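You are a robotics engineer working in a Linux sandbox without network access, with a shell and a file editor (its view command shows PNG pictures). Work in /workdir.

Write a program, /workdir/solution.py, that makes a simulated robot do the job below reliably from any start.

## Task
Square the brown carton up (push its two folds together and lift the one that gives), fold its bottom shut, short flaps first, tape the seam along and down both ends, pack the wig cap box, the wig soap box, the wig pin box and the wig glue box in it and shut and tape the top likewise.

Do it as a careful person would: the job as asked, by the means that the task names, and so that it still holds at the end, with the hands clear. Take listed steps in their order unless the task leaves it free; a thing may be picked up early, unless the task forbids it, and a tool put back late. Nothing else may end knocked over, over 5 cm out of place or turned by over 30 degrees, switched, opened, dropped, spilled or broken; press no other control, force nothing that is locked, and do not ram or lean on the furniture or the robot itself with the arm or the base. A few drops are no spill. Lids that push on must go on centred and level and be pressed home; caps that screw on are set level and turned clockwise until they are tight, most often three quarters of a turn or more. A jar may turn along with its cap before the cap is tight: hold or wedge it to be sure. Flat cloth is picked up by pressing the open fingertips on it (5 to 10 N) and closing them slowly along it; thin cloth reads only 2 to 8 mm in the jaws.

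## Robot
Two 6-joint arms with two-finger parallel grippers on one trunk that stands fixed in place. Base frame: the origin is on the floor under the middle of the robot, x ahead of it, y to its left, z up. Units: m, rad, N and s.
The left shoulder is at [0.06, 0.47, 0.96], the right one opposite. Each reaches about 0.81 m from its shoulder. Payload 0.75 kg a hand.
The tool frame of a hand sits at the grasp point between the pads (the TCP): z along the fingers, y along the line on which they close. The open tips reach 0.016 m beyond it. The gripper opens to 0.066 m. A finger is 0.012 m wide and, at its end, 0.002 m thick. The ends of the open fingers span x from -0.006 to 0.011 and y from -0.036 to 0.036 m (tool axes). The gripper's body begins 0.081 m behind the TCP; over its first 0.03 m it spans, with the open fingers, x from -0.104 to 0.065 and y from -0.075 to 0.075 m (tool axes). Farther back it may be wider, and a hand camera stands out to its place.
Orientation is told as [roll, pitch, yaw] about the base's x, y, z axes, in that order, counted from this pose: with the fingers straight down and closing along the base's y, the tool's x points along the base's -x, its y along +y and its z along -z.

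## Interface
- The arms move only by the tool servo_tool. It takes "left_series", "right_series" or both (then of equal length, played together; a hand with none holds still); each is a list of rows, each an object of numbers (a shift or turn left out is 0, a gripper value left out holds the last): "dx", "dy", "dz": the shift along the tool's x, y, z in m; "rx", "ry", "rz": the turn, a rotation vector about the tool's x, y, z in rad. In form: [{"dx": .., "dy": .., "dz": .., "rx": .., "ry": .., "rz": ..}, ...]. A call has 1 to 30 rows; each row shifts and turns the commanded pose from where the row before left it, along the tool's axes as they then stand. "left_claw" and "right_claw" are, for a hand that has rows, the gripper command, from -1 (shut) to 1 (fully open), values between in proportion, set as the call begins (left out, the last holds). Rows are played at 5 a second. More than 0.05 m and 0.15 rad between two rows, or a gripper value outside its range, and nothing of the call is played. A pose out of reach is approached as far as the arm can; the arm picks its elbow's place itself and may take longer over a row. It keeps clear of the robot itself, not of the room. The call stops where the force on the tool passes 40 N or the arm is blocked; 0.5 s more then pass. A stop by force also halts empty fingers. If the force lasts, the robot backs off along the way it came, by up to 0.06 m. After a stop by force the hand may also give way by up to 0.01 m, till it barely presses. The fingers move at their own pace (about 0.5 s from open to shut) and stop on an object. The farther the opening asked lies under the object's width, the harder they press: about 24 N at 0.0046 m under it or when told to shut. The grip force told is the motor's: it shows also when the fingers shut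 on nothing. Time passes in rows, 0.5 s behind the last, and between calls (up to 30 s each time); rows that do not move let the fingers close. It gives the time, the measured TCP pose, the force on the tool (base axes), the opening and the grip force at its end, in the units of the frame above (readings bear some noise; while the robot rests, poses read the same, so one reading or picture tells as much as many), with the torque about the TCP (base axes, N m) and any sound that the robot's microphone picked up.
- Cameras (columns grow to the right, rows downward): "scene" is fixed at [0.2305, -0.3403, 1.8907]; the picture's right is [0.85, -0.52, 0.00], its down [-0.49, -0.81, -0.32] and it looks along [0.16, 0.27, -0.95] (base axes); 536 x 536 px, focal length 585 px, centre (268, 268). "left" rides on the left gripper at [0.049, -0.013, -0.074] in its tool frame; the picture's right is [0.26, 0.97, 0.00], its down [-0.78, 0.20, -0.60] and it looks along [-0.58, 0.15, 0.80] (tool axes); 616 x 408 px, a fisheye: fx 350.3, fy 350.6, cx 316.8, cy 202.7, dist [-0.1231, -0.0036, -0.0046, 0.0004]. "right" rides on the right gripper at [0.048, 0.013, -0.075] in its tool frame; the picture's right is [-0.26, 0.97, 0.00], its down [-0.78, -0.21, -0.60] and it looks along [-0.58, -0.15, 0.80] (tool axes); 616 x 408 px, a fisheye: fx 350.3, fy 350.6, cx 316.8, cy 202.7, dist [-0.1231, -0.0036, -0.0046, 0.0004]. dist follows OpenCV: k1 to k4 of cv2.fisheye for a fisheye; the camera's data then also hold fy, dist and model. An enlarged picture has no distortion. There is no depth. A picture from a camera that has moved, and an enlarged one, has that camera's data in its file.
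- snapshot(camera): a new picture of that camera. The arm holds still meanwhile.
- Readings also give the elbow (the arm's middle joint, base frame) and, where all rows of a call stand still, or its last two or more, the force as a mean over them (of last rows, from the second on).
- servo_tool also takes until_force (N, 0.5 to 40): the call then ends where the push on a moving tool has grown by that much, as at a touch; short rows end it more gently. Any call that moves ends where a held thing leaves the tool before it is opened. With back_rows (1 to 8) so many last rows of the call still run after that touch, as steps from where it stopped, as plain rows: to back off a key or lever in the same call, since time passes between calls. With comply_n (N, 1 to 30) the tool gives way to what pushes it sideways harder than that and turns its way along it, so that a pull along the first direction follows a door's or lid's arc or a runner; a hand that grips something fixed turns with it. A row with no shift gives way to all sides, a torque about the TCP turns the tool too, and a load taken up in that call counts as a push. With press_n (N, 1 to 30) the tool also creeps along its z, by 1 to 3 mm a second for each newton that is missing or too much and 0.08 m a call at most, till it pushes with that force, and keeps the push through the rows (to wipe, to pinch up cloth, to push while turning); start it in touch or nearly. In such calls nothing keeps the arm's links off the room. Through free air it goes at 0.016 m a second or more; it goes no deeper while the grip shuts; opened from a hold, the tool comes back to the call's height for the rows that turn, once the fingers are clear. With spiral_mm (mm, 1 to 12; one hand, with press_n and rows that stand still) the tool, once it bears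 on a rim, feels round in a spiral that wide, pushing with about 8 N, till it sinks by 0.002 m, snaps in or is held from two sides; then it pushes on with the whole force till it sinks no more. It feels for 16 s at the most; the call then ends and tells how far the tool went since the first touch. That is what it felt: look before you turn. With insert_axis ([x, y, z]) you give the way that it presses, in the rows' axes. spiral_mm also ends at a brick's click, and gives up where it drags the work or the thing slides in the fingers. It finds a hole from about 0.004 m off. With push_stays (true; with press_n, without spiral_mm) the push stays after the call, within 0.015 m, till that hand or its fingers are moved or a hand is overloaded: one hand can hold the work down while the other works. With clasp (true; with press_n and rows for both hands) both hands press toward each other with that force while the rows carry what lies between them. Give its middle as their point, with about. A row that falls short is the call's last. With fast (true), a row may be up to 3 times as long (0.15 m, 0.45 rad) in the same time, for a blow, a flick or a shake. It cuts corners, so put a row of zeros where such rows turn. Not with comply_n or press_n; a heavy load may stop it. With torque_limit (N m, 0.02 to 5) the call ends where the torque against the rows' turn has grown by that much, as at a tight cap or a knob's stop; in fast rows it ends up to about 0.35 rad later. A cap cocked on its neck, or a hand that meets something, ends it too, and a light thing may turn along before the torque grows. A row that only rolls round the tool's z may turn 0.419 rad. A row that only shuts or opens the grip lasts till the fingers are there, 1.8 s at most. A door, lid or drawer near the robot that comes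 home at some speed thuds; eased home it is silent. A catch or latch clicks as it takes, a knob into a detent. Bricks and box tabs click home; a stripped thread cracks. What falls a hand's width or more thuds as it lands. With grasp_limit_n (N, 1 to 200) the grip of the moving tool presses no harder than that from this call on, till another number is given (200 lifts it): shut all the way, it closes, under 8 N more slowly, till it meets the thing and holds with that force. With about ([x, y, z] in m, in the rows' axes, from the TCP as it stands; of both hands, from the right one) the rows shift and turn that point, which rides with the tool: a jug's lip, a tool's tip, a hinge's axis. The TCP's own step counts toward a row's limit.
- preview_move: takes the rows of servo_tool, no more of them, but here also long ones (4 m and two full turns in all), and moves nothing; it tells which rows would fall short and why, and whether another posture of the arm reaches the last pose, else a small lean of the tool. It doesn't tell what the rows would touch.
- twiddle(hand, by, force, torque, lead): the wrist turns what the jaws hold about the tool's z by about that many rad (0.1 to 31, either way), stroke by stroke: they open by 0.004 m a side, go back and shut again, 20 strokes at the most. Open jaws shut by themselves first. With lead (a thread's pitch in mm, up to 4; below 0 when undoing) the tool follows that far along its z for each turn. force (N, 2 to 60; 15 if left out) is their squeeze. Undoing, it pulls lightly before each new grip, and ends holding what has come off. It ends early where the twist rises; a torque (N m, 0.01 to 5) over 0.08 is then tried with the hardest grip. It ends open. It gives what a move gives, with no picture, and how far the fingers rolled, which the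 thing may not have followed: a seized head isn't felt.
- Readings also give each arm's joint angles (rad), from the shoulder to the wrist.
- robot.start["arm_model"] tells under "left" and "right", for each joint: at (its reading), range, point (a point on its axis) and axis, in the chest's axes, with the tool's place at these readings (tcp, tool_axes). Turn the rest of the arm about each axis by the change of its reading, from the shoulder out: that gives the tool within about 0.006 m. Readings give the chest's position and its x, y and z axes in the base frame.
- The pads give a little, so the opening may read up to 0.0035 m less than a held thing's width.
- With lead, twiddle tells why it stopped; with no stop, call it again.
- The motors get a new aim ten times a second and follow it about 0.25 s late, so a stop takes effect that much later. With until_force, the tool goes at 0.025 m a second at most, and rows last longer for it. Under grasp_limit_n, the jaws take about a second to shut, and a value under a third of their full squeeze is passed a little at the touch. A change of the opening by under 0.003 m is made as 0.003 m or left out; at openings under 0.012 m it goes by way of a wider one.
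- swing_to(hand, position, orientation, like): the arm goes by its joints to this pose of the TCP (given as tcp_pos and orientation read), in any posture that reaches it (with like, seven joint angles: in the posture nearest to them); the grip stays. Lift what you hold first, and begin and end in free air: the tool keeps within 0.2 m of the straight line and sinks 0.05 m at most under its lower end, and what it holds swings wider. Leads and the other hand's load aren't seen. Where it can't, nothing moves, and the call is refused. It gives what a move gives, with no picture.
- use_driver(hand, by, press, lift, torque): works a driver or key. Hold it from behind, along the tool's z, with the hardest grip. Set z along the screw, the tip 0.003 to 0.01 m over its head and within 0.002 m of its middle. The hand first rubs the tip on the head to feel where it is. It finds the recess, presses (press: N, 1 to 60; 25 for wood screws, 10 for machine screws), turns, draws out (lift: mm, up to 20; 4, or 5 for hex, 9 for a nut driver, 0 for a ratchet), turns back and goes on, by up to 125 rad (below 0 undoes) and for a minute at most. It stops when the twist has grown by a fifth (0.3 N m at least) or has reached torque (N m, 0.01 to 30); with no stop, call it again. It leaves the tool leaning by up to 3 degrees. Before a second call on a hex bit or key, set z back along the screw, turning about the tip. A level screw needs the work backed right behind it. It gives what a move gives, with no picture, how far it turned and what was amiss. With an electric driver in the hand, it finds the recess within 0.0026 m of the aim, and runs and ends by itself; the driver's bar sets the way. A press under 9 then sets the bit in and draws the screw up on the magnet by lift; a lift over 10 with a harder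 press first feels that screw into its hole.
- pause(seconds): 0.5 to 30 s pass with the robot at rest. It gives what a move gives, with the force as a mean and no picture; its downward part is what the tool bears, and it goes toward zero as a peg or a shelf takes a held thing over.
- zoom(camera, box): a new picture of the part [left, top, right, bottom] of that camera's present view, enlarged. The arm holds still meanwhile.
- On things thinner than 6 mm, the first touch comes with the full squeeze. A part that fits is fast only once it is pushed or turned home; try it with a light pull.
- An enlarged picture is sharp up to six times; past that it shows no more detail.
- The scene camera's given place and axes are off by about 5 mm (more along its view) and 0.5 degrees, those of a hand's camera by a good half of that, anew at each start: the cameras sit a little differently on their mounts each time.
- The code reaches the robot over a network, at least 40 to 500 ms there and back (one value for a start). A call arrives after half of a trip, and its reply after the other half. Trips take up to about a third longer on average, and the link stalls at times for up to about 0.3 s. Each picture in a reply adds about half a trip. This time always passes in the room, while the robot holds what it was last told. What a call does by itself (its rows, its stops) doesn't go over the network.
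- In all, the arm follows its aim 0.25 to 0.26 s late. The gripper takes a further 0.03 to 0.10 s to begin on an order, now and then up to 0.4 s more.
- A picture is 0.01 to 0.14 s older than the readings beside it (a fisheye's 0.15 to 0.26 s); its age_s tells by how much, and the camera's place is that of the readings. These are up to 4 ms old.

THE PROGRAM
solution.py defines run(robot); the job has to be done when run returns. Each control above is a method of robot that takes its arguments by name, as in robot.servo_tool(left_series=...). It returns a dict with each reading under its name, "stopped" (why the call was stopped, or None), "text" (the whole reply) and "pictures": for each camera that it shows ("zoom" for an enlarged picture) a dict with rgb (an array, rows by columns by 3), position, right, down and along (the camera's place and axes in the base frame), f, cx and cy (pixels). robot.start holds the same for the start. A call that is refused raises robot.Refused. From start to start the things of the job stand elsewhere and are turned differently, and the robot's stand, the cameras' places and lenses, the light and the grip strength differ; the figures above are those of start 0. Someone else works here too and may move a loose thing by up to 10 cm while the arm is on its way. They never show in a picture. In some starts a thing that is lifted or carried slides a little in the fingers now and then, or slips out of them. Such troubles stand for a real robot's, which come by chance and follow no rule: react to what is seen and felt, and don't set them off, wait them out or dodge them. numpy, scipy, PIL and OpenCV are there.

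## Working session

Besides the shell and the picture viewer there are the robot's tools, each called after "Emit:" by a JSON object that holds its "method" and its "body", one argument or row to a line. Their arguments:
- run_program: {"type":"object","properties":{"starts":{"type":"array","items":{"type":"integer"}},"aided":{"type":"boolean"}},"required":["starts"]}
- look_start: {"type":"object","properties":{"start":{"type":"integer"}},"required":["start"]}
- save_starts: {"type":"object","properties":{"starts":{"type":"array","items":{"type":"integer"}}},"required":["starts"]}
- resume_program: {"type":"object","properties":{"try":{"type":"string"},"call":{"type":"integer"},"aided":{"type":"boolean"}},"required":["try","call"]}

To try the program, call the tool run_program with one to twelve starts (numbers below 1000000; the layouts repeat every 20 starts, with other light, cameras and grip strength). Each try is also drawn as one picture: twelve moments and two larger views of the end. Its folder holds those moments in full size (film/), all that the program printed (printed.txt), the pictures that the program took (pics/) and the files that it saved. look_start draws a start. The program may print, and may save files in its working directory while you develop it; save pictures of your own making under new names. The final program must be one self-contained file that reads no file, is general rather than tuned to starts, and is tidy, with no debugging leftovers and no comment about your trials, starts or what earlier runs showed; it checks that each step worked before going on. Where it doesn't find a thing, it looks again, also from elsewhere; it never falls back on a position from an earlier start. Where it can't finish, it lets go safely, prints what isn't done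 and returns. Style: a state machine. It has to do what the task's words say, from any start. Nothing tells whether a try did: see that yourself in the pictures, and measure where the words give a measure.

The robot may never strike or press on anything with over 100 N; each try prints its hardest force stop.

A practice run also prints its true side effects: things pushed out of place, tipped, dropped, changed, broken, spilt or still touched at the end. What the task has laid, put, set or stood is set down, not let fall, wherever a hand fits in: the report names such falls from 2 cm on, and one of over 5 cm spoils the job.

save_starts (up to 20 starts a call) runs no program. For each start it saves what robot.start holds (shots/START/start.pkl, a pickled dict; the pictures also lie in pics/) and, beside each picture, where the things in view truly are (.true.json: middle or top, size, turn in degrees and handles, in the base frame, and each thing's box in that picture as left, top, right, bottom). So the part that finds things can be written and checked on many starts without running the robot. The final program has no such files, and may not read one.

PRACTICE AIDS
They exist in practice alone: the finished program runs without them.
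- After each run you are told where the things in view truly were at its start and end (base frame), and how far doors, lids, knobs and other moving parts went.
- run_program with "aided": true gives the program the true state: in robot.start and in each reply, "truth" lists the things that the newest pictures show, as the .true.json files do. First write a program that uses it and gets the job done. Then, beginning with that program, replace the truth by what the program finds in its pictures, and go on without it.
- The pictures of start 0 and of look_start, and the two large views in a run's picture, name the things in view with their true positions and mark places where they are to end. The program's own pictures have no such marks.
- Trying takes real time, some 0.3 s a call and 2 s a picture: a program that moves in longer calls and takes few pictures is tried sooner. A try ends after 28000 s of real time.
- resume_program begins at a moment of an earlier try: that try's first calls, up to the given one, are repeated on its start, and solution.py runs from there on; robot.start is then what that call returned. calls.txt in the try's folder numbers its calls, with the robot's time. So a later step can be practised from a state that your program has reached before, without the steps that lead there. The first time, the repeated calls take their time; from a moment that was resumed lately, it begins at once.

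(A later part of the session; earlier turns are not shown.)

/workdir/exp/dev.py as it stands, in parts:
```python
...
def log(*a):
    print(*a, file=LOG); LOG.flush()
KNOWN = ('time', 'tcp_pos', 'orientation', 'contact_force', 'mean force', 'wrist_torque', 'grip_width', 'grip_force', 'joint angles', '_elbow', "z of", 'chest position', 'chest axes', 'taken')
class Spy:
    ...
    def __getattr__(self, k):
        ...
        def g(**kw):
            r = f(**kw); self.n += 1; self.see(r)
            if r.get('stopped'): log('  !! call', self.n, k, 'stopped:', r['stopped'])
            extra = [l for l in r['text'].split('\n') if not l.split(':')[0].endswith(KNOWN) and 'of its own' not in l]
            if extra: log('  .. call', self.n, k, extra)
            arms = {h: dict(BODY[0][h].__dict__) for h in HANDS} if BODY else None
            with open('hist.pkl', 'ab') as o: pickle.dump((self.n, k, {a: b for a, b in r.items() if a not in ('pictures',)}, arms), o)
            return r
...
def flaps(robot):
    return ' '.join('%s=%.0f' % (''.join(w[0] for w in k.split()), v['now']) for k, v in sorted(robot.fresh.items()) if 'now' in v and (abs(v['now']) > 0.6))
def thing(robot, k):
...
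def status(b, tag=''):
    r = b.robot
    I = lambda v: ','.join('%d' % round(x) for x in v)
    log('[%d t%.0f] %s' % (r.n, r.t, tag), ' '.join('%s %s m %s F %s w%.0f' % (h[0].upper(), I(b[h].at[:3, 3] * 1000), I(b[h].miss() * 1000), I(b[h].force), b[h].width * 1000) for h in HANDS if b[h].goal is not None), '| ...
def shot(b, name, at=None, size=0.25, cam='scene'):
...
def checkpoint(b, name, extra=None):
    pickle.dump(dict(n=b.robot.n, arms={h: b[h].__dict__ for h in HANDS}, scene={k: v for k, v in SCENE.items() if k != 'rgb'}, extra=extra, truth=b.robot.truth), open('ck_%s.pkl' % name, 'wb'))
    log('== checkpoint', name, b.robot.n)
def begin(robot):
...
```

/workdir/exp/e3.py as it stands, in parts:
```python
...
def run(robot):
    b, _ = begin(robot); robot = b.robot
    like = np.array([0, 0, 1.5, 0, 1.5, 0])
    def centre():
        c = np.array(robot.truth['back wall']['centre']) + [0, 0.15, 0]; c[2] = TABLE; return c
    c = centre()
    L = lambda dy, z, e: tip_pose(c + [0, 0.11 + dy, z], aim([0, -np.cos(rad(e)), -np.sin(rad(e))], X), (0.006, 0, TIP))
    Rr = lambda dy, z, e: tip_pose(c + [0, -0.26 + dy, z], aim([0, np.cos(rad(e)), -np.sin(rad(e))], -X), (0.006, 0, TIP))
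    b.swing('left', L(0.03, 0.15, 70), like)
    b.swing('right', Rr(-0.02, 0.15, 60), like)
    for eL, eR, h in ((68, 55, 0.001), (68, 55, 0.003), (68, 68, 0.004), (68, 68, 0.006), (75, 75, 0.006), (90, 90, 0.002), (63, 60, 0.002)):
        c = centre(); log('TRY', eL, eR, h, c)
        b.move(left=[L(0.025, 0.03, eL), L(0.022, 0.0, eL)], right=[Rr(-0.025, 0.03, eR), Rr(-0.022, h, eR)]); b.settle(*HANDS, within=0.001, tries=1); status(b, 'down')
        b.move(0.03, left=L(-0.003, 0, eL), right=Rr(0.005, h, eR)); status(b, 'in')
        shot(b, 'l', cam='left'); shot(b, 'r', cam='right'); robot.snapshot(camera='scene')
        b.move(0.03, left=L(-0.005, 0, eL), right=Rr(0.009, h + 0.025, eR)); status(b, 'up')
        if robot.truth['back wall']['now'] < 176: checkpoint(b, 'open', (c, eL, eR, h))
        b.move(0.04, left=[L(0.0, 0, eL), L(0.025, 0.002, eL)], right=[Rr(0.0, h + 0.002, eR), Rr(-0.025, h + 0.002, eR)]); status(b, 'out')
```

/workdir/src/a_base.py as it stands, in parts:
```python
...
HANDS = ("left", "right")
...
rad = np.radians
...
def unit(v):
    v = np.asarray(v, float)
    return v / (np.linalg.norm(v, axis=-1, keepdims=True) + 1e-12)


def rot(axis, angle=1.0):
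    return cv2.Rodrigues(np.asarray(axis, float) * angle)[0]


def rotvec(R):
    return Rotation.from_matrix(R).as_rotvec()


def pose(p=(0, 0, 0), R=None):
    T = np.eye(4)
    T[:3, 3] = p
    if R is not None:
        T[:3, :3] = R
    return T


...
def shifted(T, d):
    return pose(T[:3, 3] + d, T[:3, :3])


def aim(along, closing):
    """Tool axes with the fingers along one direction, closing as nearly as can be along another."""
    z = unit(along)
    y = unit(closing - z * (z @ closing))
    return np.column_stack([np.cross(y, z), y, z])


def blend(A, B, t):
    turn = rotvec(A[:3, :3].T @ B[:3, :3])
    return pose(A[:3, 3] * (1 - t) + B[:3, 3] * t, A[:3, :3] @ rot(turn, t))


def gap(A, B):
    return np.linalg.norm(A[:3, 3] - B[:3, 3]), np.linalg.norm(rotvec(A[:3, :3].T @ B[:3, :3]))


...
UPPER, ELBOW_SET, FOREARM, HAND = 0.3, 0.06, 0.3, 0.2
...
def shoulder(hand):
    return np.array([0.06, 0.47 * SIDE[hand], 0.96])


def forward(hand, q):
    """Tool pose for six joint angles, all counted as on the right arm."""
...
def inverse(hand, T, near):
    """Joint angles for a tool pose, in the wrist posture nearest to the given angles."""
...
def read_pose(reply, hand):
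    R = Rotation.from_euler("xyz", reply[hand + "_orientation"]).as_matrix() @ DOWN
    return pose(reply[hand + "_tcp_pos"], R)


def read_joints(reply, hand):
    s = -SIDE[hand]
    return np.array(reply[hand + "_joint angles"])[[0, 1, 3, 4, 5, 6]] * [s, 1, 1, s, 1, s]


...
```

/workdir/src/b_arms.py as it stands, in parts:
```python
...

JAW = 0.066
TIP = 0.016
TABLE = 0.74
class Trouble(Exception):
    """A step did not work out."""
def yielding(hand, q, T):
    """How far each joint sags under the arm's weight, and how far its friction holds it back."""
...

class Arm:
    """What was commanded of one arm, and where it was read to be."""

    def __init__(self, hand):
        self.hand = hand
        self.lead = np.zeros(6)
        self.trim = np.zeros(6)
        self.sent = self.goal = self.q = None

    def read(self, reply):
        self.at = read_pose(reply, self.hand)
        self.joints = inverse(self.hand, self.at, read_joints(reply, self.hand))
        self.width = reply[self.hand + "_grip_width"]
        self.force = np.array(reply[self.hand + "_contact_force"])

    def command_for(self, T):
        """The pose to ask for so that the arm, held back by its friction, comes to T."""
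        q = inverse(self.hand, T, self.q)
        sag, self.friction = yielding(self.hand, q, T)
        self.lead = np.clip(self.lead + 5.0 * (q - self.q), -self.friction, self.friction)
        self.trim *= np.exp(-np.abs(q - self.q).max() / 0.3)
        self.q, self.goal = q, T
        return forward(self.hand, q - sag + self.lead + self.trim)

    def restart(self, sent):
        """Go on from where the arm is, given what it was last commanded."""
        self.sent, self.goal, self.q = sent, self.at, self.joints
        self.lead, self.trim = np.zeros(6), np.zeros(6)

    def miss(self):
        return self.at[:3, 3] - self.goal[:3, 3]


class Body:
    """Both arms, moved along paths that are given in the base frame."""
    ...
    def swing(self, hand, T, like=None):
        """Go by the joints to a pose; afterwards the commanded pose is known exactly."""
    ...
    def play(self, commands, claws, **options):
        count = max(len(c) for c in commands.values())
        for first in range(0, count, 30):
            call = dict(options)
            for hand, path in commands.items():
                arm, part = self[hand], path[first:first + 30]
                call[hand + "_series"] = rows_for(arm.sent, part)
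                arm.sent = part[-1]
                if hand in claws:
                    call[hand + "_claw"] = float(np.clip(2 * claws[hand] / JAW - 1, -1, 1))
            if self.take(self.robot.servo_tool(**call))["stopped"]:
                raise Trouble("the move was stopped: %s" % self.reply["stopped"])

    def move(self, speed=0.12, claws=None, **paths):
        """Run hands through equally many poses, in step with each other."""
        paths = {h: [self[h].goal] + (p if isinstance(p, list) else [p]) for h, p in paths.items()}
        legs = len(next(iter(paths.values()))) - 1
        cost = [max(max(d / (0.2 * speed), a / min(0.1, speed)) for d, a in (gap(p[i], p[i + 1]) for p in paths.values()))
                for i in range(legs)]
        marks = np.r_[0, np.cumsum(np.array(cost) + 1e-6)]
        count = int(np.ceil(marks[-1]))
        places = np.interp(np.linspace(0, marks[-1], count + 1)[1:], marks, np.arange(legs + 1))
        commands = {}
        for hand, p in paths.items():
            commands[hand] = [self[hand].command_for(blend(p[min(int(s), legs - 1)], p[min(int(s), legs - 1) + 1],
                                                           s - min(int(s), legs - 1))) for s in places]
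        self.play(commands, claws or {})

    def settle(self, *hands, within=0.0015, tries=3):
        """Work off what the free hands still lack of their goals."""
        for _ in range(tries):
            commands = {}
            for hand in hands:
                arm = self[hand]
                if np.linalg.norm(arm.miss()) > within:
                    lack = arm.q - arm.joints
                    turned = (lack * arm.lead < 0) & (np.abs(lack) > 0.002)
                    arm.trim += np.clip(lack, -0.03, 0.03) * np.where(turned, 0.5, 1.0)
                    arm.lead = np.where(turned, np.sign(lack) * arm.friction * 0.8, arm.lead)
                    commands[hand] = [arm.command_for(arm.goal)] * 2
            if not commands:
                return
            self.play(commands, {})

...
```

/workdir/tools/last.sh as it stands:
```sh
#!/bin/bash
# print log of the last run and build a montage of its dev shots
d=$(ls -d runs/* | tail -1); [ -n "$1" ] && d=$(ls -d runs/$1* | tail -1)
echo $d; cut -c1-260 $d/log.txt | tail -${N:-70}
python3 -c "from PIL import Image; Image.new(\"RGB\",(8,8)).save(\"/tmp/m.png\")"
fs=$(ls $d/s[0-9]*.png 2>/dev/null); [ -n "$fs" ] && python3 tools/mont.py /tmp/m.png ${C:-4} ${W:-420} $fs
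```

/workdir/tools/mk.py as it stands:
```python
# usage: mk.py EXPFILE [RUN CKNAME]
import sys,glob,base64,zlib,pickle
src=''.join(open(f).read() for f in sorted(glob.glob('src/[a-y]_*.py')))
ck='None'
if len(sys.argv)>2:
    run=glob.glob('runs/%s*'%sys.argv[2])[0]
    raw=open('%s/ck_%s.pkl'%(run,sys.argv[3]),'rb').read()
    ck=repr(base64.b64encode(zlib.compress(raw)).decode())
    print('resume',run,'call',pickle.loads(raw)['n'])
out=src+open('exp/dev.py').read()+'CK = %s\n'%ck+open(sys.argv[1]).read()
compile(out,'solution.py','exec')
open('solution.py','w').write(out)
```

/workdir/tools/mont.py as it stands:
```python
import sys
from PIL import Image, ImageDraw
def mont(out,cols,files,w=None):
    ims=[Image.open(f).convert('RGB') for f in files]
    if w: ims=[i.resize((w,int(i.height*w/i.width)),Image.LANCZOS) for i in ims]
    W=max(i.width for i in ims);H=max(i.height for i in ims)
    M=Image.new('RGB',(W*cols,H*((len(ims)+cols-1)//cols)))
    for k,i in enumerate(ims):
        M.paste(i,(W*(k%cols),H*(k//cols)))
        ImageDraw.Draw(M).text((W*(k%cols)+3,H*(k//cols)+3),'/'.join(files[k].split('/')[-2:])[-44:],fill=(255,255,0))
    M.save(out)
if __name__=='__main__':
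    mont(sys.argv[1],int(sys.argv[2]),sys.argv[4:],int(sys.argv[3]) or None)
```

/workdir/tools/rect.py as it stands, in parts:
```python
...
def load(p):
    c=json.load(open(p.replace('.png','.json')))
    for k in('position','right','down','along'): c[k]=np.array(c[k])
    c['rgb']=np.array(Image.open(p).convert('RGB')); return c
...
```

```bash
cd /workdir; python3 - <<'E'
s=open('src/b_arms.py').read()
s=s.replace('''                raise Trouble("the move was stopped: %s" % self.reply["stopped"])
''','''                for hand in commands:
                    self[hand].restart(self[hand].at)
                raise Trouble("the move was stopped: %s" % self.reply["stopped"])
''')
s+='''
    def touch(self, hand, way, most, first=0.004, step=0.004, lag=0.0035):
        """Creep on until the hand stays behind its goal; returns the pose at which it bears."""
        arm = self[hand]
        start, slack, gone = arm.goal, arm.miss() @ way, first
        while gone < most + step:
            self.move(0.03, **{hand: shifted(start, way * gone)})
            if arm.miss() @ way < min(slack, 0.0) - lag:
                reached = (arm.at[:3, 3] - start[:3, 3]) @ way
                return shifted(start, way * reached)
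            gone += step
        return None
'''
open('src/b_arms.py','w').write(s)
e=open('exp/e3.py').read()
a=e.index("        b.move(left=[L(0.025, 0.03")
e=e[:a]+'''        try:
            b.move(left=[L(0.025, 0.03, eL), L(0.022, 0.009, eL)], right=[Rr(-0.025, 0.03, eR), Rr(-0.022, 0.009, eR)])
            zl = b.touch('left', -Z, 0.03, 0.008)[2, 3] - L(0, 0, eL)[2, 3]
            zr = b.touch('right', -Z, 0.03, 0.008)[2, 3] - Rr(0, 0, eR)[2, 3]
            log('z', round(zl, 4), round(zr, 4))
            b.move(0.03, left=L(0.022, zl + 0.0005, eL), right=Rr(-0.022, zr + h, eR))
            b.move(0.03, left=L(0.008, zl + 0.0005, eL), right=Rr(-0.008, zr + h, eR)); status(b, 'near')
            b.move(0.03, left=L(-0.003, zl, eL), right=Rr(0.005, zr + h, eR)); status(b, 'in')
            shot(b, 'l', cam='left'); shot(b, 'r', cam='right'); robot.snapshot(camera='scene')
            b.move(0.03, left=L(-0.005, zl, eL), right=Rr(0.009, zr + h + 0.025, eR)); status(b, 'up')
            if robot.truth['back wall']['now'] < 176: checkpoint(b, 'open', (c, eL, eR, h))
        except Trouble: pass
        b.move(0.04, left=[L(0.0, zl + 0.001, eL), L(0.025, zl + 0.003, eL)], right=[Rr(0.0, zr + h + 0.002, eR), Rr(-0.025, zr + h + 0.002, eR)])
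'''
open('exp/e3.py','w').write(e)
s=open('exp/dev.py').read()
s=s.replace("""            if r.get('stopped'): log('  !! call', self.n, k, 'stopped:', r['stopped'])
""","")
open('exp/dev.py','w').write(s)
E
python3 tools/mk.py exp/e3.py
```

```text
(no output)
```

Emit:
{"method": "run_program", "body": {
  "starts": [2],
  "aided": true
}}

```text
start 2: the program ran to its end; ended at 93 s after 90 calls; force stops 0; side effects: none; picture: runs/010_start2/film.png
truly, at the start (base frame, m): brown carton middle [0.5, 0.065, 0.742], turned -90.0 degrees; wig cap box middle [0.386, -0.372, 0.761], turned -78.0 degrees; brown carton inside top [0.455, 0.065, 0.818], turned -90.0 degrees; wig soap box middle [0.47, -0.351, 0.76], turned -76.0 degrees; wig pin box middle [0.549, -0.331, 0.758], turned -75.0 degrees; wig glue box middle [0.619, -0.313, 0.759], turned -73.0 degrees; brown carton left bottom flap middle [0.415, 0.1, 0.748], turned to 0.0 degrees (shut 90.0, open 0.0); brown carton front bottom flap middle [0.411, 0.065, 0.742], turned to 0.0 degrees (shut 90.0, open 0.0); brown carton back bottom flap middle [0.411, -0.085, 0.751], turned to 0.0 degrees (shut 90.0, open 0.0); brown carton left wall middle [0.5, 0.1, 0.748], turned to 2.0 degrees (shut 90.0, open 0.0); brown carton back wall middle [0.5, -0.085, 0.751], turned to 178.0 degrees (shut 90.0, open 0.0); order tray middle [0.503, -0.343, 0.745], turned -76.0 degrees; brown carton left top flap middle [0.585, 0.1, 0.748], turned to 0.0 degrees (shut 90.0, open 0.0); brown carton front top flap middle [0.589, 0.065, 0.742], turned to 0.0 degrees (shut 90.0, open 0.0); brown carton back top flap middle [0.589, -0.085, 0.751], turned to 0.0 degrees (shut 90.0, open 0.0); red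 tape gun middle [0.505, 0.308, 0.773], turned -1.0 degrees
truly, at the end (base frame, m): brown carton middle [0.497, 0.08, 0.742], turned -90.0 degrees; wig cap box middle [0.386, -0.372, 0.761], turned -78.0 degrees; brown carton inside top [0.452, 0.08, 0.818], turned -90.0 degrees; wig soap box middle [0.47, -0.351, 0.76], turned -76.0 degrees; wig pin box middle [0.549, -0.331, 0.758], turned -75.0 degrees; wig glue box middle [0.619, -0.313, 0.759], turned -73.0 degrees; packing tray middle [0.51, 0.308, 0.745], turned -91.0 degrees; brown carton right wall middle [0.495, -0.106, 0.744], turned to 2.0 degrees (shut 90.0, open 0.0); brown carton left wall middle [0.497, 0.115, 0.748], turned to 2.0 degrees (shut 90.0, open 0.0); red tape gun middle [0.505, 0.308, 0.773], turned -1.0 degrees; brown carton left bottom flap middle [0.412, 0.115, 0.748], turned to 0.0 degrees (shut 90.0, open 0.0); brown carton right bottom flap middle [0.411, -0.105, 0.744], turned to -0.0 degrees (shut 90.0, open 0.0); brown carton right top flap middle [0.58, -0.106, 0.744], turned to -0.0 degrees (shut 90.0, open 0.0); brown carton back wall middle [0.496, -0.07, 0.751], turned to 178.0 degrees (shut 90.0, open 0.0); brown carton left top flap middle [0.582, 0.114, 0.748], turned to 0.0 degrees (shut 90.0, open 0.0); order tray middle [0.503, -0.343, 0.745], turned -76.0 degrees
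truly, parts that move: brown carton left bottom flap turns from 90 (shut) to 0 (open) degrees: 0 at the start, 0 to 0 on the way, 0 at the end; brown carton front bottom flap turns from 90 (shut) to 0 (open) degrees: 0 at the start, 0 to 0 on the way, 0 at the end; brown carton back bottom flap turns from 90 (shut) to 0 (open) degrees: 0 at the start, 0 to 0 on the way, 0 at the end; brown carton left wall turns from 90 (shut) to 0 (open) degrees: 2 at the start, 2 to 2.8 on the way, 2 at the end; brown carton back wall turns from 90 (shut) to 0 (open) degrees: 178 at the start, 177.2 to 178 on the way, 178 at the end; brown carton left top flap turns from 90 (shut) to 0 (open) degrees: 0 at the start, 0 to 0 on the way, 0 at the end; brown carton front top flap turns from 90 (shut) to 0 (open) degrees: 0 at the start, 0 to 0 on the way, 0 at the end; brown carton back top flap turns from 90 (shut) to 0 (open) degrees: 0 at the start, 0 to 0 on the way, 0 at the end
```

```bash
cd /workdir; C=6 W=320 N=200 tools/last.sh
```

```text
runs/010_start2
TRY 68 55 0.001 [0.5   0.065 0.74 ]
z 0.0067 0.0036
[8 t12] near L 500,186,764 m 0,3,0 F -16,10,7 w66 R 501,-208,761 m 1,-1,0 F -12,-6,6 w66 | bw=178 lw=2 [0.499, 0.066, 0.743] y-89.0 t1
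[9 t13] in L 505,184,764 m 5,12,0 F -16,16,7 w66 R 506,-206,761 m 6,-11,0 F -12,-12,8 w66 | bw=178 lw=2 [0.501, 0.068, 0.743] y-91.0 t1
[13 t15] up L 506,184,764 m 6,13,0 F -18,18,8 w66 R 506,-204,783 m 6,-13,-3 F 0,-9,-8 w66 | bw=178 lw=2 rw=2 [0.501, 0.068, 0.748] y-91.0 t3
TRY 68 55 0.003 [0.5   0.067 0.74 ]
z 0.0069 0.0038
[20 t24] near L 500,187,764 m 0,2,0 F -17,8,5 w66 R 501,-207,762 m 1,-1,-1 F -14,-4,5 w66 | bw=178 lw=2 rw=2 [0.498, 0.067, 0.742] y-89.0 t0
[21 t25] in L 506,186,764 m 6,11,0 F -16,15,7 w66 R 506,-204,761 m 6,-12,-2 F -10,-13,6 w66 | bw=178 lw=2 rw=2 [0.5, 0.069, 0.743] y-91.0 t1
[25 t27] up L 506,185,764 m 6,13,0 F -18,18,8 w66 R 507,-202,785 m 7,-14,-3 F -1,-11,-10 w66 | bw=178 lw=2 rw=2 [0.501, 0.07, 0.748] y-91.0 t3
TRY 68 68 0.004 [0.499 0.069 0.74 ]
z 0.0068 0.0031
[32 t36] near L 498,189,765 m -1,2,0 F -16,9,4 w66 R 499,-200,763 m 0,-1,-1 F -12,-6,5 w66 | bw=178 lw=2 rw=2 [0.497, 0.069, 0.742] y-89.0 t0
[33 t37] in L 502,187,764 m 3,10,0 F -20,15,8 w66 R 504,-198,761 m 5,-11,-3 F -16,-16,5 w66 | bw=178 lw=2 rw=2 [0.498, 0.071, 0.742] y-90.0 t0
[37 t39] up L 504,187,764 m 5,12,0 F -20,18,9 w65 R 504,-196,786 m 5,-13,-4 F 0,-10,-8 w66 | bw=178 lw=2 rw=2 [0.499, 0.071, 0.749] y-91.0 t4
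TRY 68 68 0.006 [0.492 0.07  0.74 ]
z 0.0065 0.003
[45 t48] near L 492,190,764 m 0,1,0 F -16,9,4 w66 R 492,-200,765 m 0,-2,-1 F -14,-7,4 w66 | bw=178 lw=2 rw=2 [0.495, 0.07, 0.742] y-91.0 t0
[46 t49] in L 494,188,764 m 2,10,1 F -18,16,8 w66 R 496,-198,763 m 4,-12,-3 F -14,-15,4 w66 | bw=178 lw=2 rw=2 [0.496, 0.072, 0.742] y-91.0 t0
[50 t52] up L 496,187,764 m 4,12,1 F -19,17,8 w65 R 498,-196,789 m 6,-14,-2 F 3,-8,-9 w66 | bw=178 lw=2 rw=2 [0.498, 0.071, 0.749] y-91.0 t4
TRY 75 75 0.006 [0.496 0.071 0.74 ]
z 0.005 0.0024
[58 t61] near L 495,188,763 m -1,1,0 F -17,10,4 w66 R 494,-196,764 m -2,0,-1 F -14,-7,4 w66 | bw=178 lw=2 rw=2 [0.496, 0.071, 0.742] y-90.0 t0
[59 t62] in L 500,186,763 m 4,9,1 F -17,16,7 w66 R 499,-193,762 m 3,-10,-4 F -15,-14,5 w66 | bw=178 lw=2 rw=2 [0.497, 0.073, 0.742] y-91.0 t0
[63 t64] up L 501,186,762 m 5,11,0 F -16,17,6 w66 R 500,-191,787 m 4,-13,-3 F 0,-9,-8 w66 | bw=178 lw=2 rw=2 [0.497, 0.074, 0.749] y-91.0 t4
TRY 90 90 0.002 [0.492 0.074 0.74 ]
z 0.0012 0.0005
[72 t74] near L 490,187,758 m -2,1,0 F -18,11,4 w66 R 492,-190,757 m -1,-2,-1 F -14,-10,3 w66 | bw=178 lw=2 rw=2 [0.494, 0.075, 0.742] y-91.0 t0
[73 t76] in L 496,185,758 m 4,10,1 F -19,17,6 w66 R 495,-186,757 m 3,-11,-1 F -17,-18,6 w66 | bw=178 lw=2 rw=2 [0.497, 0.078, 0.742] y-91.0 t0
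[77 t78] up L 496,185,758 m 4,12,0 F -19,20,7 w66 R 496,-185,779 m 5,-14,-4 F -1,-9,-9 w66 | bw=178 lw=2 rw=2 [0.498, 0.079, 0.748] y-91.0 t3
TRY 63 60 0.002 [0.494 0.079 0.74 ]
z 0.0072 0.0033
[84 t87] near L 495,200,765 m 1,1,0 F -16,8,5 w66 R 494,-194,761 m 0,-2,-1 F -12,-7,6 w66 | bw=178 lw=2 rw=2 [0.496, 0.079, 0.742] y-91.0 t0
[85 t88] in L 498,199,765 m 4,11,1 F -18,16,10 w65 R 502,-192,761 m 8,-13,-1 F -12,-14,9 w66 | bw=178 lw=2 rw=2 [0.499, 0.08, 0.742] y-91.0 t0
[89 t91] up L 499,199,765 m 5,13,1 F -21,18,10 w65 R 501,-190,784 m 7,-15,-3 F 2,-10,-9 w66 | bw=177 lw=3 rw=3 [0.5, 0.08, 0.747] y-91.0 t3
```

```bash
cd /workdir
python3 - <<'E'
e=open('exp/e3.py').read()
e=e.replace("((68, 55, 0.001), (68, 55, 0.003), (68, 68, 0.004), (68, 68, 0.006), (75, 75, 0.006), (90, 90, 0.002), (63, 60, 0.002))","((63, 60, 0.002), (63, 60, 0.005), (70, 65, 0.008), (90, 90, 0.002))")
a=e.index("            b.move(0.03, left=L(-0.003"); z=e.index("        except Trouble")
e=e[:a]+'''            b.move(0.03, left=L(0.0, zl, eL), right=Rr(0.0, zr + h, eR))
            for k, d in enumerate((0.008, 0.014, 0.02, 0.026, 0.032)):
                b.move(0.03, left=L(-d, zl + 0.001, eL), right=Rr(d, zr + h + 0.006 * (k + 1), eR)); status(b, 'up %g' % d)
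                if robot.truth['back wall']['now'] < 170:
                    checkpoint(b, 'open', (c, eL, eR, h, zl, zr)); shot(b, 'l', cam='left'); shot(b, 'r', cam='right'); shot(b, 's'); return
'''+e[z:]
e=e.replace("; status(b, 'near')","")
open('exp/e3.py','w').write(e)
E
python3 tools/mk.py exp/e3.py
```

```text
(no output)
```

Emit:
{"method": "run_program", "body": {
  "starts": [2],
  "aided": true
}}

```text
start 2: the program ran to its end; ended at 78 s after 69 calls; force stops 1, the hardest at 40 N; side effects: none; picture: runs/011_start2/film.png
truly, at the start (base frame, m): brown carton middle [0.5, 0.065, 0.742], turned -90.0 degrees; wig cap box middle [0.386, -0.372, 0.761], turned -78.0 degrees; brown carton inside top [0.455, 0.065, 0.818], turned -90.0 degrees; wig soap box middle [0.47, -0.351, 0.76], turned -76.0 degrees; wig pin box middle [0.549, -0.331, 0.758], turned -75.0 degrees; wig glue box middle [0.619, -0.313, 0.759], turned -73.0 degrees; brown carton left bottom flap middle [0.415, 0.1, 0.748], turned to 0.0 degrees (shut 90.0, open 0.0); brown carton front bottom flap middle [0.411, 0.065, 0.742], turned to 0.0 degrees (shut 90.0, open 0.0); brown carton back bottom flap middle [0.411, -0.085, 0.751], turned to 0.0 degrees (shut 90.0, open 0.0); brown carton left wall middle [0.5, 0.1, 0.748], turned to 2.0 degrees (shut 90.0, open 0.0); brown carton back wall middle [0.5, -0.085, 0.751], turned to 178.0 degrees (shut 90.0, open 0.0); order tray middle [0.503, -0.343, 0.745], turned -76.0 degrees; brown carton left top flap middle [0.585, 0.1, 0.748], turned to 0.0 degrees (shut 90.0, open 0.0); brown carton front top flap middle [0.589, 0.065, 0.742], turned to 0.0 degrees (shut 90.0, open 0.0); brown carton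 back top flap middle [0.589, -0.085, 0.751], turned to 0.0 degrees (shut 90.0, open 0.0); red tape gun middle [0.505, 0.308, 0.773], turned -1.0 degrees
truly, at the end (base frame, m): brown carton middle [0.503, 0.076, 0.742], turned -90.0 degrees; wig cap box middle [0.386, -0.372, 0.761], turned -78.0 degrees; brown carton inside top [0.459, 0.076, 0.818], turned -90.0 degrees; wig soap box middle [0.47, -0.351, 0.76], turned -76.0 degrees; wig pin box middle [0.549, -0.331, 0.758], turned -75.0 degrees; wig glue box middle [0.619, -0.313, 0.759], turned -73.0 degrees; brown carton left wall middle [0.503, 0.111, 0.748], turned to 2.0 degrees (shut 90.0, open 0.0); brown carton right wall middle [0.504, -0.109, 0.744], turned to 2.0 degrees (shut 90.0, open 0.0); red tape gun middle [0.505, 0.308, 0.773], turned -1.0 degrees; packing tray middle [0.51, 0.308, 0.745], turned -91.0 degrees; brown carton left top flap middle [0.588, 0.111, 0.748], turned to 0.0 degrees (shut 90.0, open 0.0); brown carton left bottom flap middle [0.418, 0.111, 0.748], turned to -0.1 degrees (shut 90.0, open 0.0); order tray middle [0.503, -0.343, 0.745], turned -76.0 degrees; brown carton back wall middle [0.504, -0.074, 0.751], turned to 178.0 degrees (shut 90.0, open 0.0); brown carton front top flap middle [0.592, 0.076, 0.742], turned to 0.1 degrees (shut 90.0, open 0.0); brown carton front bottom flap middle [0.415, 0.076, 0.742], turned to 0.4 degrees (shut 90.0, open 0.0)
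truly, parts that move: brown carton left bottom flap turns from 90 (shut) to 0 (open) degrees: 0 at the start, -0.1 to 0 on the way, -0.1 at the end; brown carton front bottom flap turns from 90 (shut) to 0 (open) degrees: 0 at the start, 0 to 0.6 on the way, 0.4 at the end; brown carton back bottom flap turns from 90 (shut) to 0 (open) degrees: 0 at the start, 0 to 0 on the way, 0 at the end; brown carton left wall turns from 90 (shut) to 0 (open) degrees: 2 at the start, 2 to 5.3 on the way, 2 at the end; brown carton back wall turns from 90 (shut) to 0 (open) degrees: 178 at the start, 174.7 to 178 on the way, 178 at the end; brown carton left top flap turns from 90 (shut) to 0 (open) degrees: 0 at the start, 0 to 0 on the way, 0 at the end; brown carton front top flap turns from 90 (shut) to 0 (open) degrees: 0 at the start, 0 to 0.1 on the way, 0.1 at the end; brown carton back top flap turns from 90 (shut) to 0 (open) degrees: 0 at the start, 0 to 0 on the way, 0 at the end
```

```bash
cd /workdir; C=6 W=320 N=200 tools/last.sh
```

```text
runs/011_start2
TRY 63 60 0.002 [0.5   0.065 0.74 ]
z 0.0071 0.0037
[10 t14] up 0.008 L 506,184,765 m 6,15,0 F -20,20,11 w65 R 504,-206,763 m 4,-16,-5 F -5,-11,-5 w66 | bw=178 lw=2 [0.502, 0.066, 0.742] y-91.0 t0
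[11 t15] up 0.014 L 508,183,766 m 8,20,0 F -22,24,14 w65 R 508,-205,769 m 8,-21,-5 F -2,-15,-9 w66 | bw=176 lw=4 [0.502, 0.066, 0.742] y-91.0 t0
  .. call 12 servo_tool ['stops so far: 1, the hardest at 40 N', 'stopped in row 2 (left hand): the force on the tool passed its limit at 40 N (the readings are from after the stop); the commanded pose is now the measured one']
  .. call 13 servo_tool ['stops so far: 1, the hardest at 40 N']
TRY 63 60 0.005 [0.503 0.065 0.74 ]
  .. call 14 servo_tool ['stops so far: 1, the hardest at 40 N']
  .. call 15 servo_tool ['stops so far: 1, the hardest at 40 N']
  .. call 16 servo_tool ['stops so far: 1, the hardest at 40 N']
  .. call 17 servo_tool ['stops so far: 1, the hardest at 40 N']
  .. call 18 servo_tool ['stops so far: 1, the hardest at 40 N']
  .. call 19 servo_tool ['stops so far: 1, the hardest at 40 N']
  .. call 20 servo_tool ['stops so far: 1, the hardest at 40 N']
  .. call 21 servo_tool ['stops so far: 1, the hardest at 40 N']
  .. call 22 servo_tool ['stops so far: 1, the hardest at 40 N']
  .. call 23 servo_tool ['stops so far: 1, the hardest at 40 N']
z 0.0067 0.0032
  .. call 24 servo_tool ['stops so far: 1, the hardest at 40 N']
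  .. call 25 servo_tool ['stops so far: 1, the hardest at 40 N']
  .. call 26 servo_tool ['stops so far: 1, the hardest at 40 N']
  .. call 27 servo_tool ['stops so far: 1, the hardest at 40 N']
[27 t31] up 0.008 L 508,167,776 m 5,-2,12 F -18,8,5 w66 R 506,-188,778 m 3,2,7 F -3,-1,-6 w66 | bw=178 lw=2 [0.504, 0.065, 0.742] y-90.0 t0
  .. call 28 servo_tool ['stops so far: 1, the hardest at 40 N']
[28 t32] up 0.014 L 507,161,776 m 4,-2,11 F -18,9,4 w66 R 507,-182,789 m 4,2,12 F 0,-1,-9 w66 | bw=178 lw=2 [0.504, 0.065, 0.742] y-90.0 t0
  .. call 29 servo_tool ['stops so far: 1, the hardest at 40 N']
[29 t33] up 0.02 L 508,155,775 m 5,-2,11 F -18,9,4 w66 R 507,-175,794 m 4,2,11 F 0,0,-9 w66 | bw=178 lw=2 [0.504, 0.065, 0.742] y-90.0 t0
  .. call 30 servo_tool ['stops so far: 1, the hardest at 40 N']
[30 t34] up 0.026 L 508,149,775 m 5,-2,10 F -18,10,5 w66 R 507,-169,800 m 4,2,11 F 1,0,-8 w66 | bw=178 lw=2 [0.504, 0.065, 0.742] y-90.0 t0
  .. call 31 servo_tool ['stops so far: 1, the hardest at 40 N']
[31 t35] up 0.032 L 508,143,775 m 5,-2,10 F -17,9,4 w66 R 506,-164,807 m 3,2,12 F 0,-1,-9 w66 | bw=178 lw=2 [0.504, 0.065, 0.742] y-90.0 t0
  .. call 32 servo_tool ['stops so far: 1, the hardest at 40 N']
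TRY 70 65 0.008 [0.503 0.065 0.74 ]
  .. call 33 servo_tool ['stops so far: 1, the hardest at 40 N']
  .. call 34 servo_tool ['stops so far: 1, the hardest at 40 N']
  .. call 35 servo_tool ['stops so far: 1, the hardest at 40 N']
  .. call 36 servo_tool ['stops so far: 1, the hardest at 40 N']
  .. call 37 servo_tool ['stops so far: 1, the hardest at 40 N']
  .. call 38 servo_tool ['stops so far: 1, the hardest at 40 N']
  .. call 39 servo_tool ['stops so far: 1, the hardest at 40 N']
  .. call 40 servo_tool ['stops so far: 1, the hardest at 40 N']
  .. call 41 servo_tool ['stops so far: 1, the hardest at 40 N']
  .. call 42 servo_tool ['stops so far: 1, the hardest at 40 N']
z 0.0056 0.0033
  .. call 43 servo_tool ['stops so far: 1, the hardest at 40 N']
  .. call 44 servo_tool ['stops so far: 1, the hardest at 40 N']
  .. call 45 servo_tool ['stops so far: 1, the hardest at 40 N']
  .. call 46 servo_tool ['stops so far: 1, the hardest at 40 N']
[46 t51] up 0.008 L 507,165,774 m 4,-2,10 F -17,9,4 w66 R 505,-186,781 m 2,2,7 F -6,-4,-3 w66 | bw=178 lw=2 [0.503, 0.065, 0.742] y-90.0 t0
  .. call 47 servo_tool ['stops so far: 1, the hardest at 40 N']
[47 t52] up 0.014 L 507,159,774 m 4,-2,10 F -18,9,4 w66 R 506,-179,792 m 3,3,12 F -1,-1,-9 w66 | bw=178 lw=2 [0.503, 0.065, 0.742] y-90.0 t0
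  .. call 48 servo_tool ['stops so far: 1, the hardest at 40 N']
[48 t53] up 0.02 L 508,153,774 m 5,-1,10 F -18,11,4 w66 R 505,-173,798 m 2,3,12 F -1,0,-9 w66 | bw=178 lw=2 [0.503, 0.065, 0.742] y-90.0 t0
  .. call 49 servo_tool ['stops so far: 1, the hardest at 40 N']
[49 t54] up 0.026 L 507,147,773 m 4,-2,9 F -17,10,4 w66 R 507,-168,805 m 4,2,13 F -1,-1,-8 w66 | bw=178 lw=2 [0.503, 0.065, 0.742] y-90.0 t0
  .. call 50 servo_tool ['stops so far: 1, the hardest at 40 N']
[50 t55] up 0.032 L 507,141,774 m 4,-2,10 F -17,11,4 w66 R 506,-162,811 m 3,3,13 F -1,0,-8 w66 | bw=178 lw=2 [0.503, 0.065, 0.742] y-90.0 t0
  .. call 51 servo_tool ['stops so far: 1, the hardest at 40 N']
TRY 90 90 0.002 [0.503 0.065 0.74 ]
  .. call 52 servo_tool ['stops so far: 1, the hardest at 40 N']
  .. call 53 servo_tool ['stops so far: 1, the hardest at 40 N']
  .. call 54 servo_tool ['stops so far: 1, the hardest at 40 N']
  .. call 55 servo_tool ['stops so far: 1, the hardest at 40 N']
  .. call 56 servo_tool ['stops so far: 1, the hardest at 40 N']
  .. call 57 servo_tool ['stops so far: 1, the hardest at 40 N']
  .. call 58 servo_tool ['stops so far: 1, the hardest at 40 N']
  .. call 59 servo_tool ['stops so far: 1, the hardest at 40 N']
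  .. call 60 servo_tool ['stops so far: 1, the hardest at 40 N']
z 0.0063 0.0013
  .. call 61 servo_tool ['stops so far: 1, the hardest at 40 N']
  .. call 62 servo_tool ['stops so far: 1, the hardest at 40 N']
  .. call 63 servo_tool ['stops so far: 1, the hardest at 40 N']
  .. call 64 servo_tool ['stops so far: 1, the hardest at 40 N']
[64 t71] up 0.008 L 508,160,772 m 5,-1,9 F -20,13,2 w66 R 506,-178,775 m 3,3,10 F -16,-12,3 w66 | bw=178 lw=2 [0.503, 0.076, 0.742] y-90.0 t0
  .. call 65 servo_tool ['stops so far: 1, the hardest at 40 N']
[65 t72] up 0.014 L 508,154,773 m 5,-1,9 F -20,14,2 w66 R 507,-173,781 m 4,2,9 F -15,-12,3 w66 | bw=178 lw=2 [0.503, 0.076, 0.742] y-90.0 t0
  .. call 66 servo_tool ['stops so far: 1, the hardest at 40 N']
[66 t73] up 0.02 L 507,148,774 m 4,-1,10 F -19,15,4 w66 R 507,-166,786 m 4,3,9 F -16,-13,2 w66 | bw=178 lw=2 [0.503, 0.076, 0.742] y-90.0 t0
  .. call 67 servo_tool ['stops so far: 1, the hardest at 40 N']
[67 t74] up 0.026 L 508,142,773 m 5,-1,10 F -21,17,3 w66 R 507,-161,793 m 4,2,10 F -16,-12,2 w66 | bw=178 lw=2 [0.503, 0.076, 0.742] y-90.0 t0
  .. call 68 servo_tool ['stops so far: 1, the hardest at 40 N']
[68 t75] up 0.032 L 509,136,773 m 6,-1,10 F -20,17,3 w66 R 506,-155,798 m 3,2,9 F -17,-12,2 w66 | bw=178 lw=2 [0.503, 0.076, 0.742] y-90.0 t0
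  .. call 69 servo_tool ['stops so far: 1, the hardest at 40 N']
```

```bash
cd /workdir
sed -i "s/'chest axes', 'taken')/'chest axes', 'taken', 'stops so far')/" exp/dev.py
cat > tools/hist.py <<'E'
import pickle,glob
exec(open('/workdir/src/a_base.py').read()); exec(open('/workdir/src/b_arms.py').read())
np.set_printoptions(precision=3,suppress=True,linewidth=200)
def hist(run):
    out=[]
    with open(sorted(glob.glob('/workdir/runs/%s*'%run))[-1]+'/hist.pkl','rb') as f:
        while True:
            try: out.append(pickle.load(f))
            except EOFError: return out
def jac(h,q):
    T=forward(h,q);J=np.zeros((6,6))
    for i in range(6):
        d=np.zeros(6);d[i]=1e-5;U=forward(h,q+d)
        J[:3,i]=(U-T)[:3,3]/1e-5;J[3:,i]=rotvec(U[:3,:3]@T[:3,:3].T)/1e-5
    return J
E
cat > /tmp/a.py <<'E'
exec(open('tools/hist.py').read())
for run,m in(('010',99),('011',13)):
    print([(n,t['now']) for n,k,r,a in hist(run)[:m] for t in r.get('truth',[]) if t['name'].endswith('left wall') and t['now']!=2])
for run,m in (('008',99),('010',99),('007',33)):
  for h in HANDS:
    D=[];Tq=[]
    for n,k,r,a in hist(run)[:m]:
        if k!='servo_tool' or a[h]['sent'] is None: continue
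        q=inverse(h,read_pose(r,h),read_joints(r,h)); qc=inverse(h,a[h]['sent'],q)
        D.append(q-qc-yielding(h,q,forward(h,q))[0]); Tq.append(jac(h,q).T@np.r_[r[h+'_contact_force'],r[h+'_wrist_torque']])
    D=np.array(D);Tq=np.array(Tq)
    print(run,h,'K',np.array([np.polyfit(D[:,j],Tq[:,j],1)[0] for j in range(6)]).round(),'off',np.array([np.polyfit(D[:,j],Tq[:,j],1)[1] for j in range(6)]).round(1),'r',np.array([np.corrcoef(D[:,j],Tq[:,j])[0,1] for j in range(6)]).round(2),'sd',(D.std(0)*1000).round())
E
python3 /tmp/a.py
```

```text
[(89, 2.8)]
[(11, 3.6), (12, 5.3)]
008 left K [125. 108. 319.  61. -19.  -1.] off [ 0.3  0.2  1.  -0.2  0.3  0. ] r [ 0.7   0.85  0.81  0.5  -0.05 -0.11] sd [ 9. 13.  6.  5.  5.  6.]
008 right K [ 82. 112. 360.  40. 267.  -3.] off [-0.8  0.6  0.5  0.2 -0.5  0. ] r [ 0.54  0.95  0.86  0.33  0.76 -0.19] sd [11. 25.  7.  5.  7.  7.]
010 left K [106.  66. 422.  56.  54.   4.] off [-0.1  0.6  0.7  0.3  1.6 -0.1] r [0.8  0.6  0.88 0.57 0.13 0.29] sd [ 9. 21.  8.  6.  6.  7.]
010 right K [141.  79. 301.  69. 147.   7.] off [ 0.3  1.   0.4 -0.3  1.   0.1] r [0.81 0.74 0.71 0.65 0.38 0.41] sd [10. 22.  8.  6.  6.  6.]
007 left K [ -6.  70. 416.  52.  -4.   1.] off [ 0.1  0.3 -0.7  0.1 -0.2  0. ] r [-0.01  0.65  0.92  0.3  -0.01  0.09] sd [ 3. 18.  8.  5.  5.  5.]
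007 right K [105. 105. 396.  18.   2.   6.] off [-0.1  0.6  0.9  0.   0.4 -0. ] r [0.47 0.74 0.92 0.15 0.   0.49] sd [ 4. 19.  8.  5.  6.  8.]
```

```bash
cd /workdir
python3 - <<'E'
s=open('src/b_arms.py').read()
s=s.replace("JAW = 0.066","STIFFNESS = np.array([140.0, 110.0, 380.0, 60.0, 120.0, 20.0])\nJAW = 0.066")
s=s.replace('''class Arm:
''','''def torques(hand, q, T, force):
    """The joint torques with which the tool exerts a force."""
    base, top, tip = rot(Z, q[0]), shoulder(hand), T[:3, 3]
    elbow = top + base @ rot(Y, q[1]) @ [ELBOW_SET, 0, UPPER]
    wrist, fore = tip - HAND * T[:3, 2], base @ rot(Y, q[1] + q[2])
    axes = [Z, base[:, 1], base[:, 1], fore[:, 2], (fore @ rot(Z, q[3]))[:, 1], T[:3, 2]]
    return np.array([a @ np.cross(tip - p, force) for a, p in zip(axes, [top, top, elbow, wrist, wrist, wrist])])


class Arm:
''')
s=s.replace("        self.sent = self.goal = self.q = None","        self.push = np.zeros(3)\n        self.sent = self.goal = self.q = None")
s=s.replace("return forward(self.hand, q - sag + self.lead + self.trim)","give = torques(self.hand, q, T, self.push) / STIFFNESS\n        return forward(self.hand, q - sag + give + self.lead + self.trim)")
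s=s.replace("        self.lead, self.trim = np.zeros(6), np.zeros(6)\n","        self.lead, self.trim, self.push = np.zeros(6), np.zeros(6), np.zeros(3)\n")
a=s.index("    def move("); z=s.index("    def settle(")
s=s[:a]+'''    def move(self, speed=0.12, claws=None, push=None, rows=1, **paths):
        """Run hands through equally many poses, in step with each other.

        push gives the forces that hands are to exert at the end; they grow evenly on the way.
        """
        paths = {h: [self[h].goal] + (p if isinstance(p, list) else [p]) for h, p in paths.items()}
        legs = len(next(iter(paths.values()))) - 1
        cost = [max(max(d / (0.2 * speed), a / min(0.1, speed)) for d, a in (gap(p[i], p[i + 1]) for p in paths.values()))
                for i in range(legs)]
        marks = np.r_[0, np.cumsum(np.array(cost) + 1e-6)]
        count = max(int(np.ceil(marks[-1])), rows)
        shares = np.linspace(0, 1, count + 1)[1:]
        places = np.interp(shares * marks[-1], marks, np.arange(legs + 1))
        commands = {}
        for hand, path in paths.items():
            arm = self[hand]
            before = arm.push
            after = np.asarray((push or {}).get(hand, before), float)
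            commands[hand] = []
            for share, place in zip(shares, places):
                leg = min(int(place), legs - 1)
                arm.push = before + (after - before) * share
                commands[hand].append(arm.command_for(blend(path[leg], path[leg + 1], place - leg)))
        self.play(commands, claws or {})

'''+s[z:]
s=s.replace('''                for hand in commands:
                    self[hand].restart(self[hand].at)
''','''                for hand in commands:
                    arm = self[hand]
                    arm.restart(forward(hand, arm.joints - yielding(hand, arm.joints, arm.at)[0]))
''')
open('src/b_arms.py','w').write(s)
s=open('exp/dev.py').read()
s=s.replace("'%s=%.0f'","'%s=%.4g'").replace("for k, v in sorted(robot.fresh.items()) if 'now' in v and","for k, v in sorted(robot.fresh.items()) if 'now' in v and not (k in ('back wall', 'right wall') and 'left wall' in robot.fresh) and")
open('exp/dev.py','w').write(s)
E
cat > exp/e3.py <<'E'
def tip_pose(tip, R, offset=(0, 0, TIP)):
    return pose(np.asarray(tip) - R @ offset, R)
def run(robot):
    b, _ = begin(robot); robot = b.robot
    like = np.array([0, 0, 1.5, 0, 1.5, 0])
    c = np.array(robot.truth['back wall']['centre']) + [0, 0.15, 0]; c[2] = TABLE
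    L = lambda dy, z, e: tip_pose(c + [0, 0.11 + dy, z], aim([0, -np.cos(rad(e)), -np.sin(rad(e))], X), (0.006, 0, TIP))
    Rr = lambda dy, z, e: tip_pose(c + [0, -0.26 + dy, z], aim([0, np.cos(rad(e)), -np.sin(rad(e))], -X), (0.006, 0, TIP))
    eL, eR, h = 63, 60, 0.002
    b.swing('left', L(0.03, 0.15, 70), like)
    b.swing('right', Rr(-0.02, 0.15, 60), like)
    b.move(left=[L(0.025, 0.03, eL), L(0.022, 0.009, eL)], right=[Rr(-0.025, 0.03, eR), Rr(-0.022, 0.009, eR)])
    zl = b.touch('left', -Z, 0.03, 0.008)[2, 3] - L(0, 0, eL)[2, 3]
    zr = b.touch('right', -Z, 0.03, 0.008)[2, 3] - Rr(0, 0, eR)[2, 3]
    b.move(0.03, left=L(0.022, zl + 0.0005, eL), right=Rr(-0.022, zr + h, eR))
    b.move(0.03, left=L(0.003, zl, eL), right=Rr(-0.003, zr + h, eR)); status(b, 'contact')
    yl, yr = 0.003 + b['left'].miss()[1], -0.003 + b['right'].miss()[1]
    checkpoint(b, 'contact', (c, zl, zr, yl, yr))
    for hnd in HANDS: b[hnd].goal = shifted(b[hnd].goal, Y * b[hnd].miss()[1]); b[hnd].q = inverse(hnd, b[hnd].goal, b[hnd].q); b[hnd].lead[:] = 0
    b.move(rows=4, left=b['left'].goal, right=b['right'].goal, push=dict(left=-22 * Y, right=22 * Y)); status(b, 'pressed')
    for a, F in ((5, 22), (9, 22), (14, 20), (20, 16), (30, 12), (45, 9)):
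        t = rad(a); d = 0.15 * (1 - np.cos(t)); u = unit([0, 0.37 - d, -0.15 * np.sin(t)])
        b.move(0.03, left=L(yl - d * 0.6, zl, eL), right=Rr(yr + d * 0.4, zr + h + 0.15 * np.sin(t) - 0.005, eR + a * 0.3), push=dict(left=-F * Y, right=F * u)); status(b, 'a %d' % a)
        if a in (14, 30, 45): shot(b, 'r', cam='right'); shot(b, 's', c - 0.07 * Y, 0.25)
    checkpoint(b, 'a45', (c, zl, zr, yl, yr))
    b.move(0.03, rows=4, left=b['left'].goal, right=b['right'].goal, push=dict(left=0 * Y, right=0 * Y)); status(b, 'unpressed')
    b.move(0.05, left=shifted(b['left'].goal, 0.02 * Y + 0.005 * Z), right=shifted(b['right'].goal, -0.06 * Y)); shot(b, 's', c - 0.07 * Y, 0.25); status(b, 'released')
    robot.pause(seconds=5); status(b)
E
python3 tools/mk.py exp/e3.py
```

```text
(no output)
```

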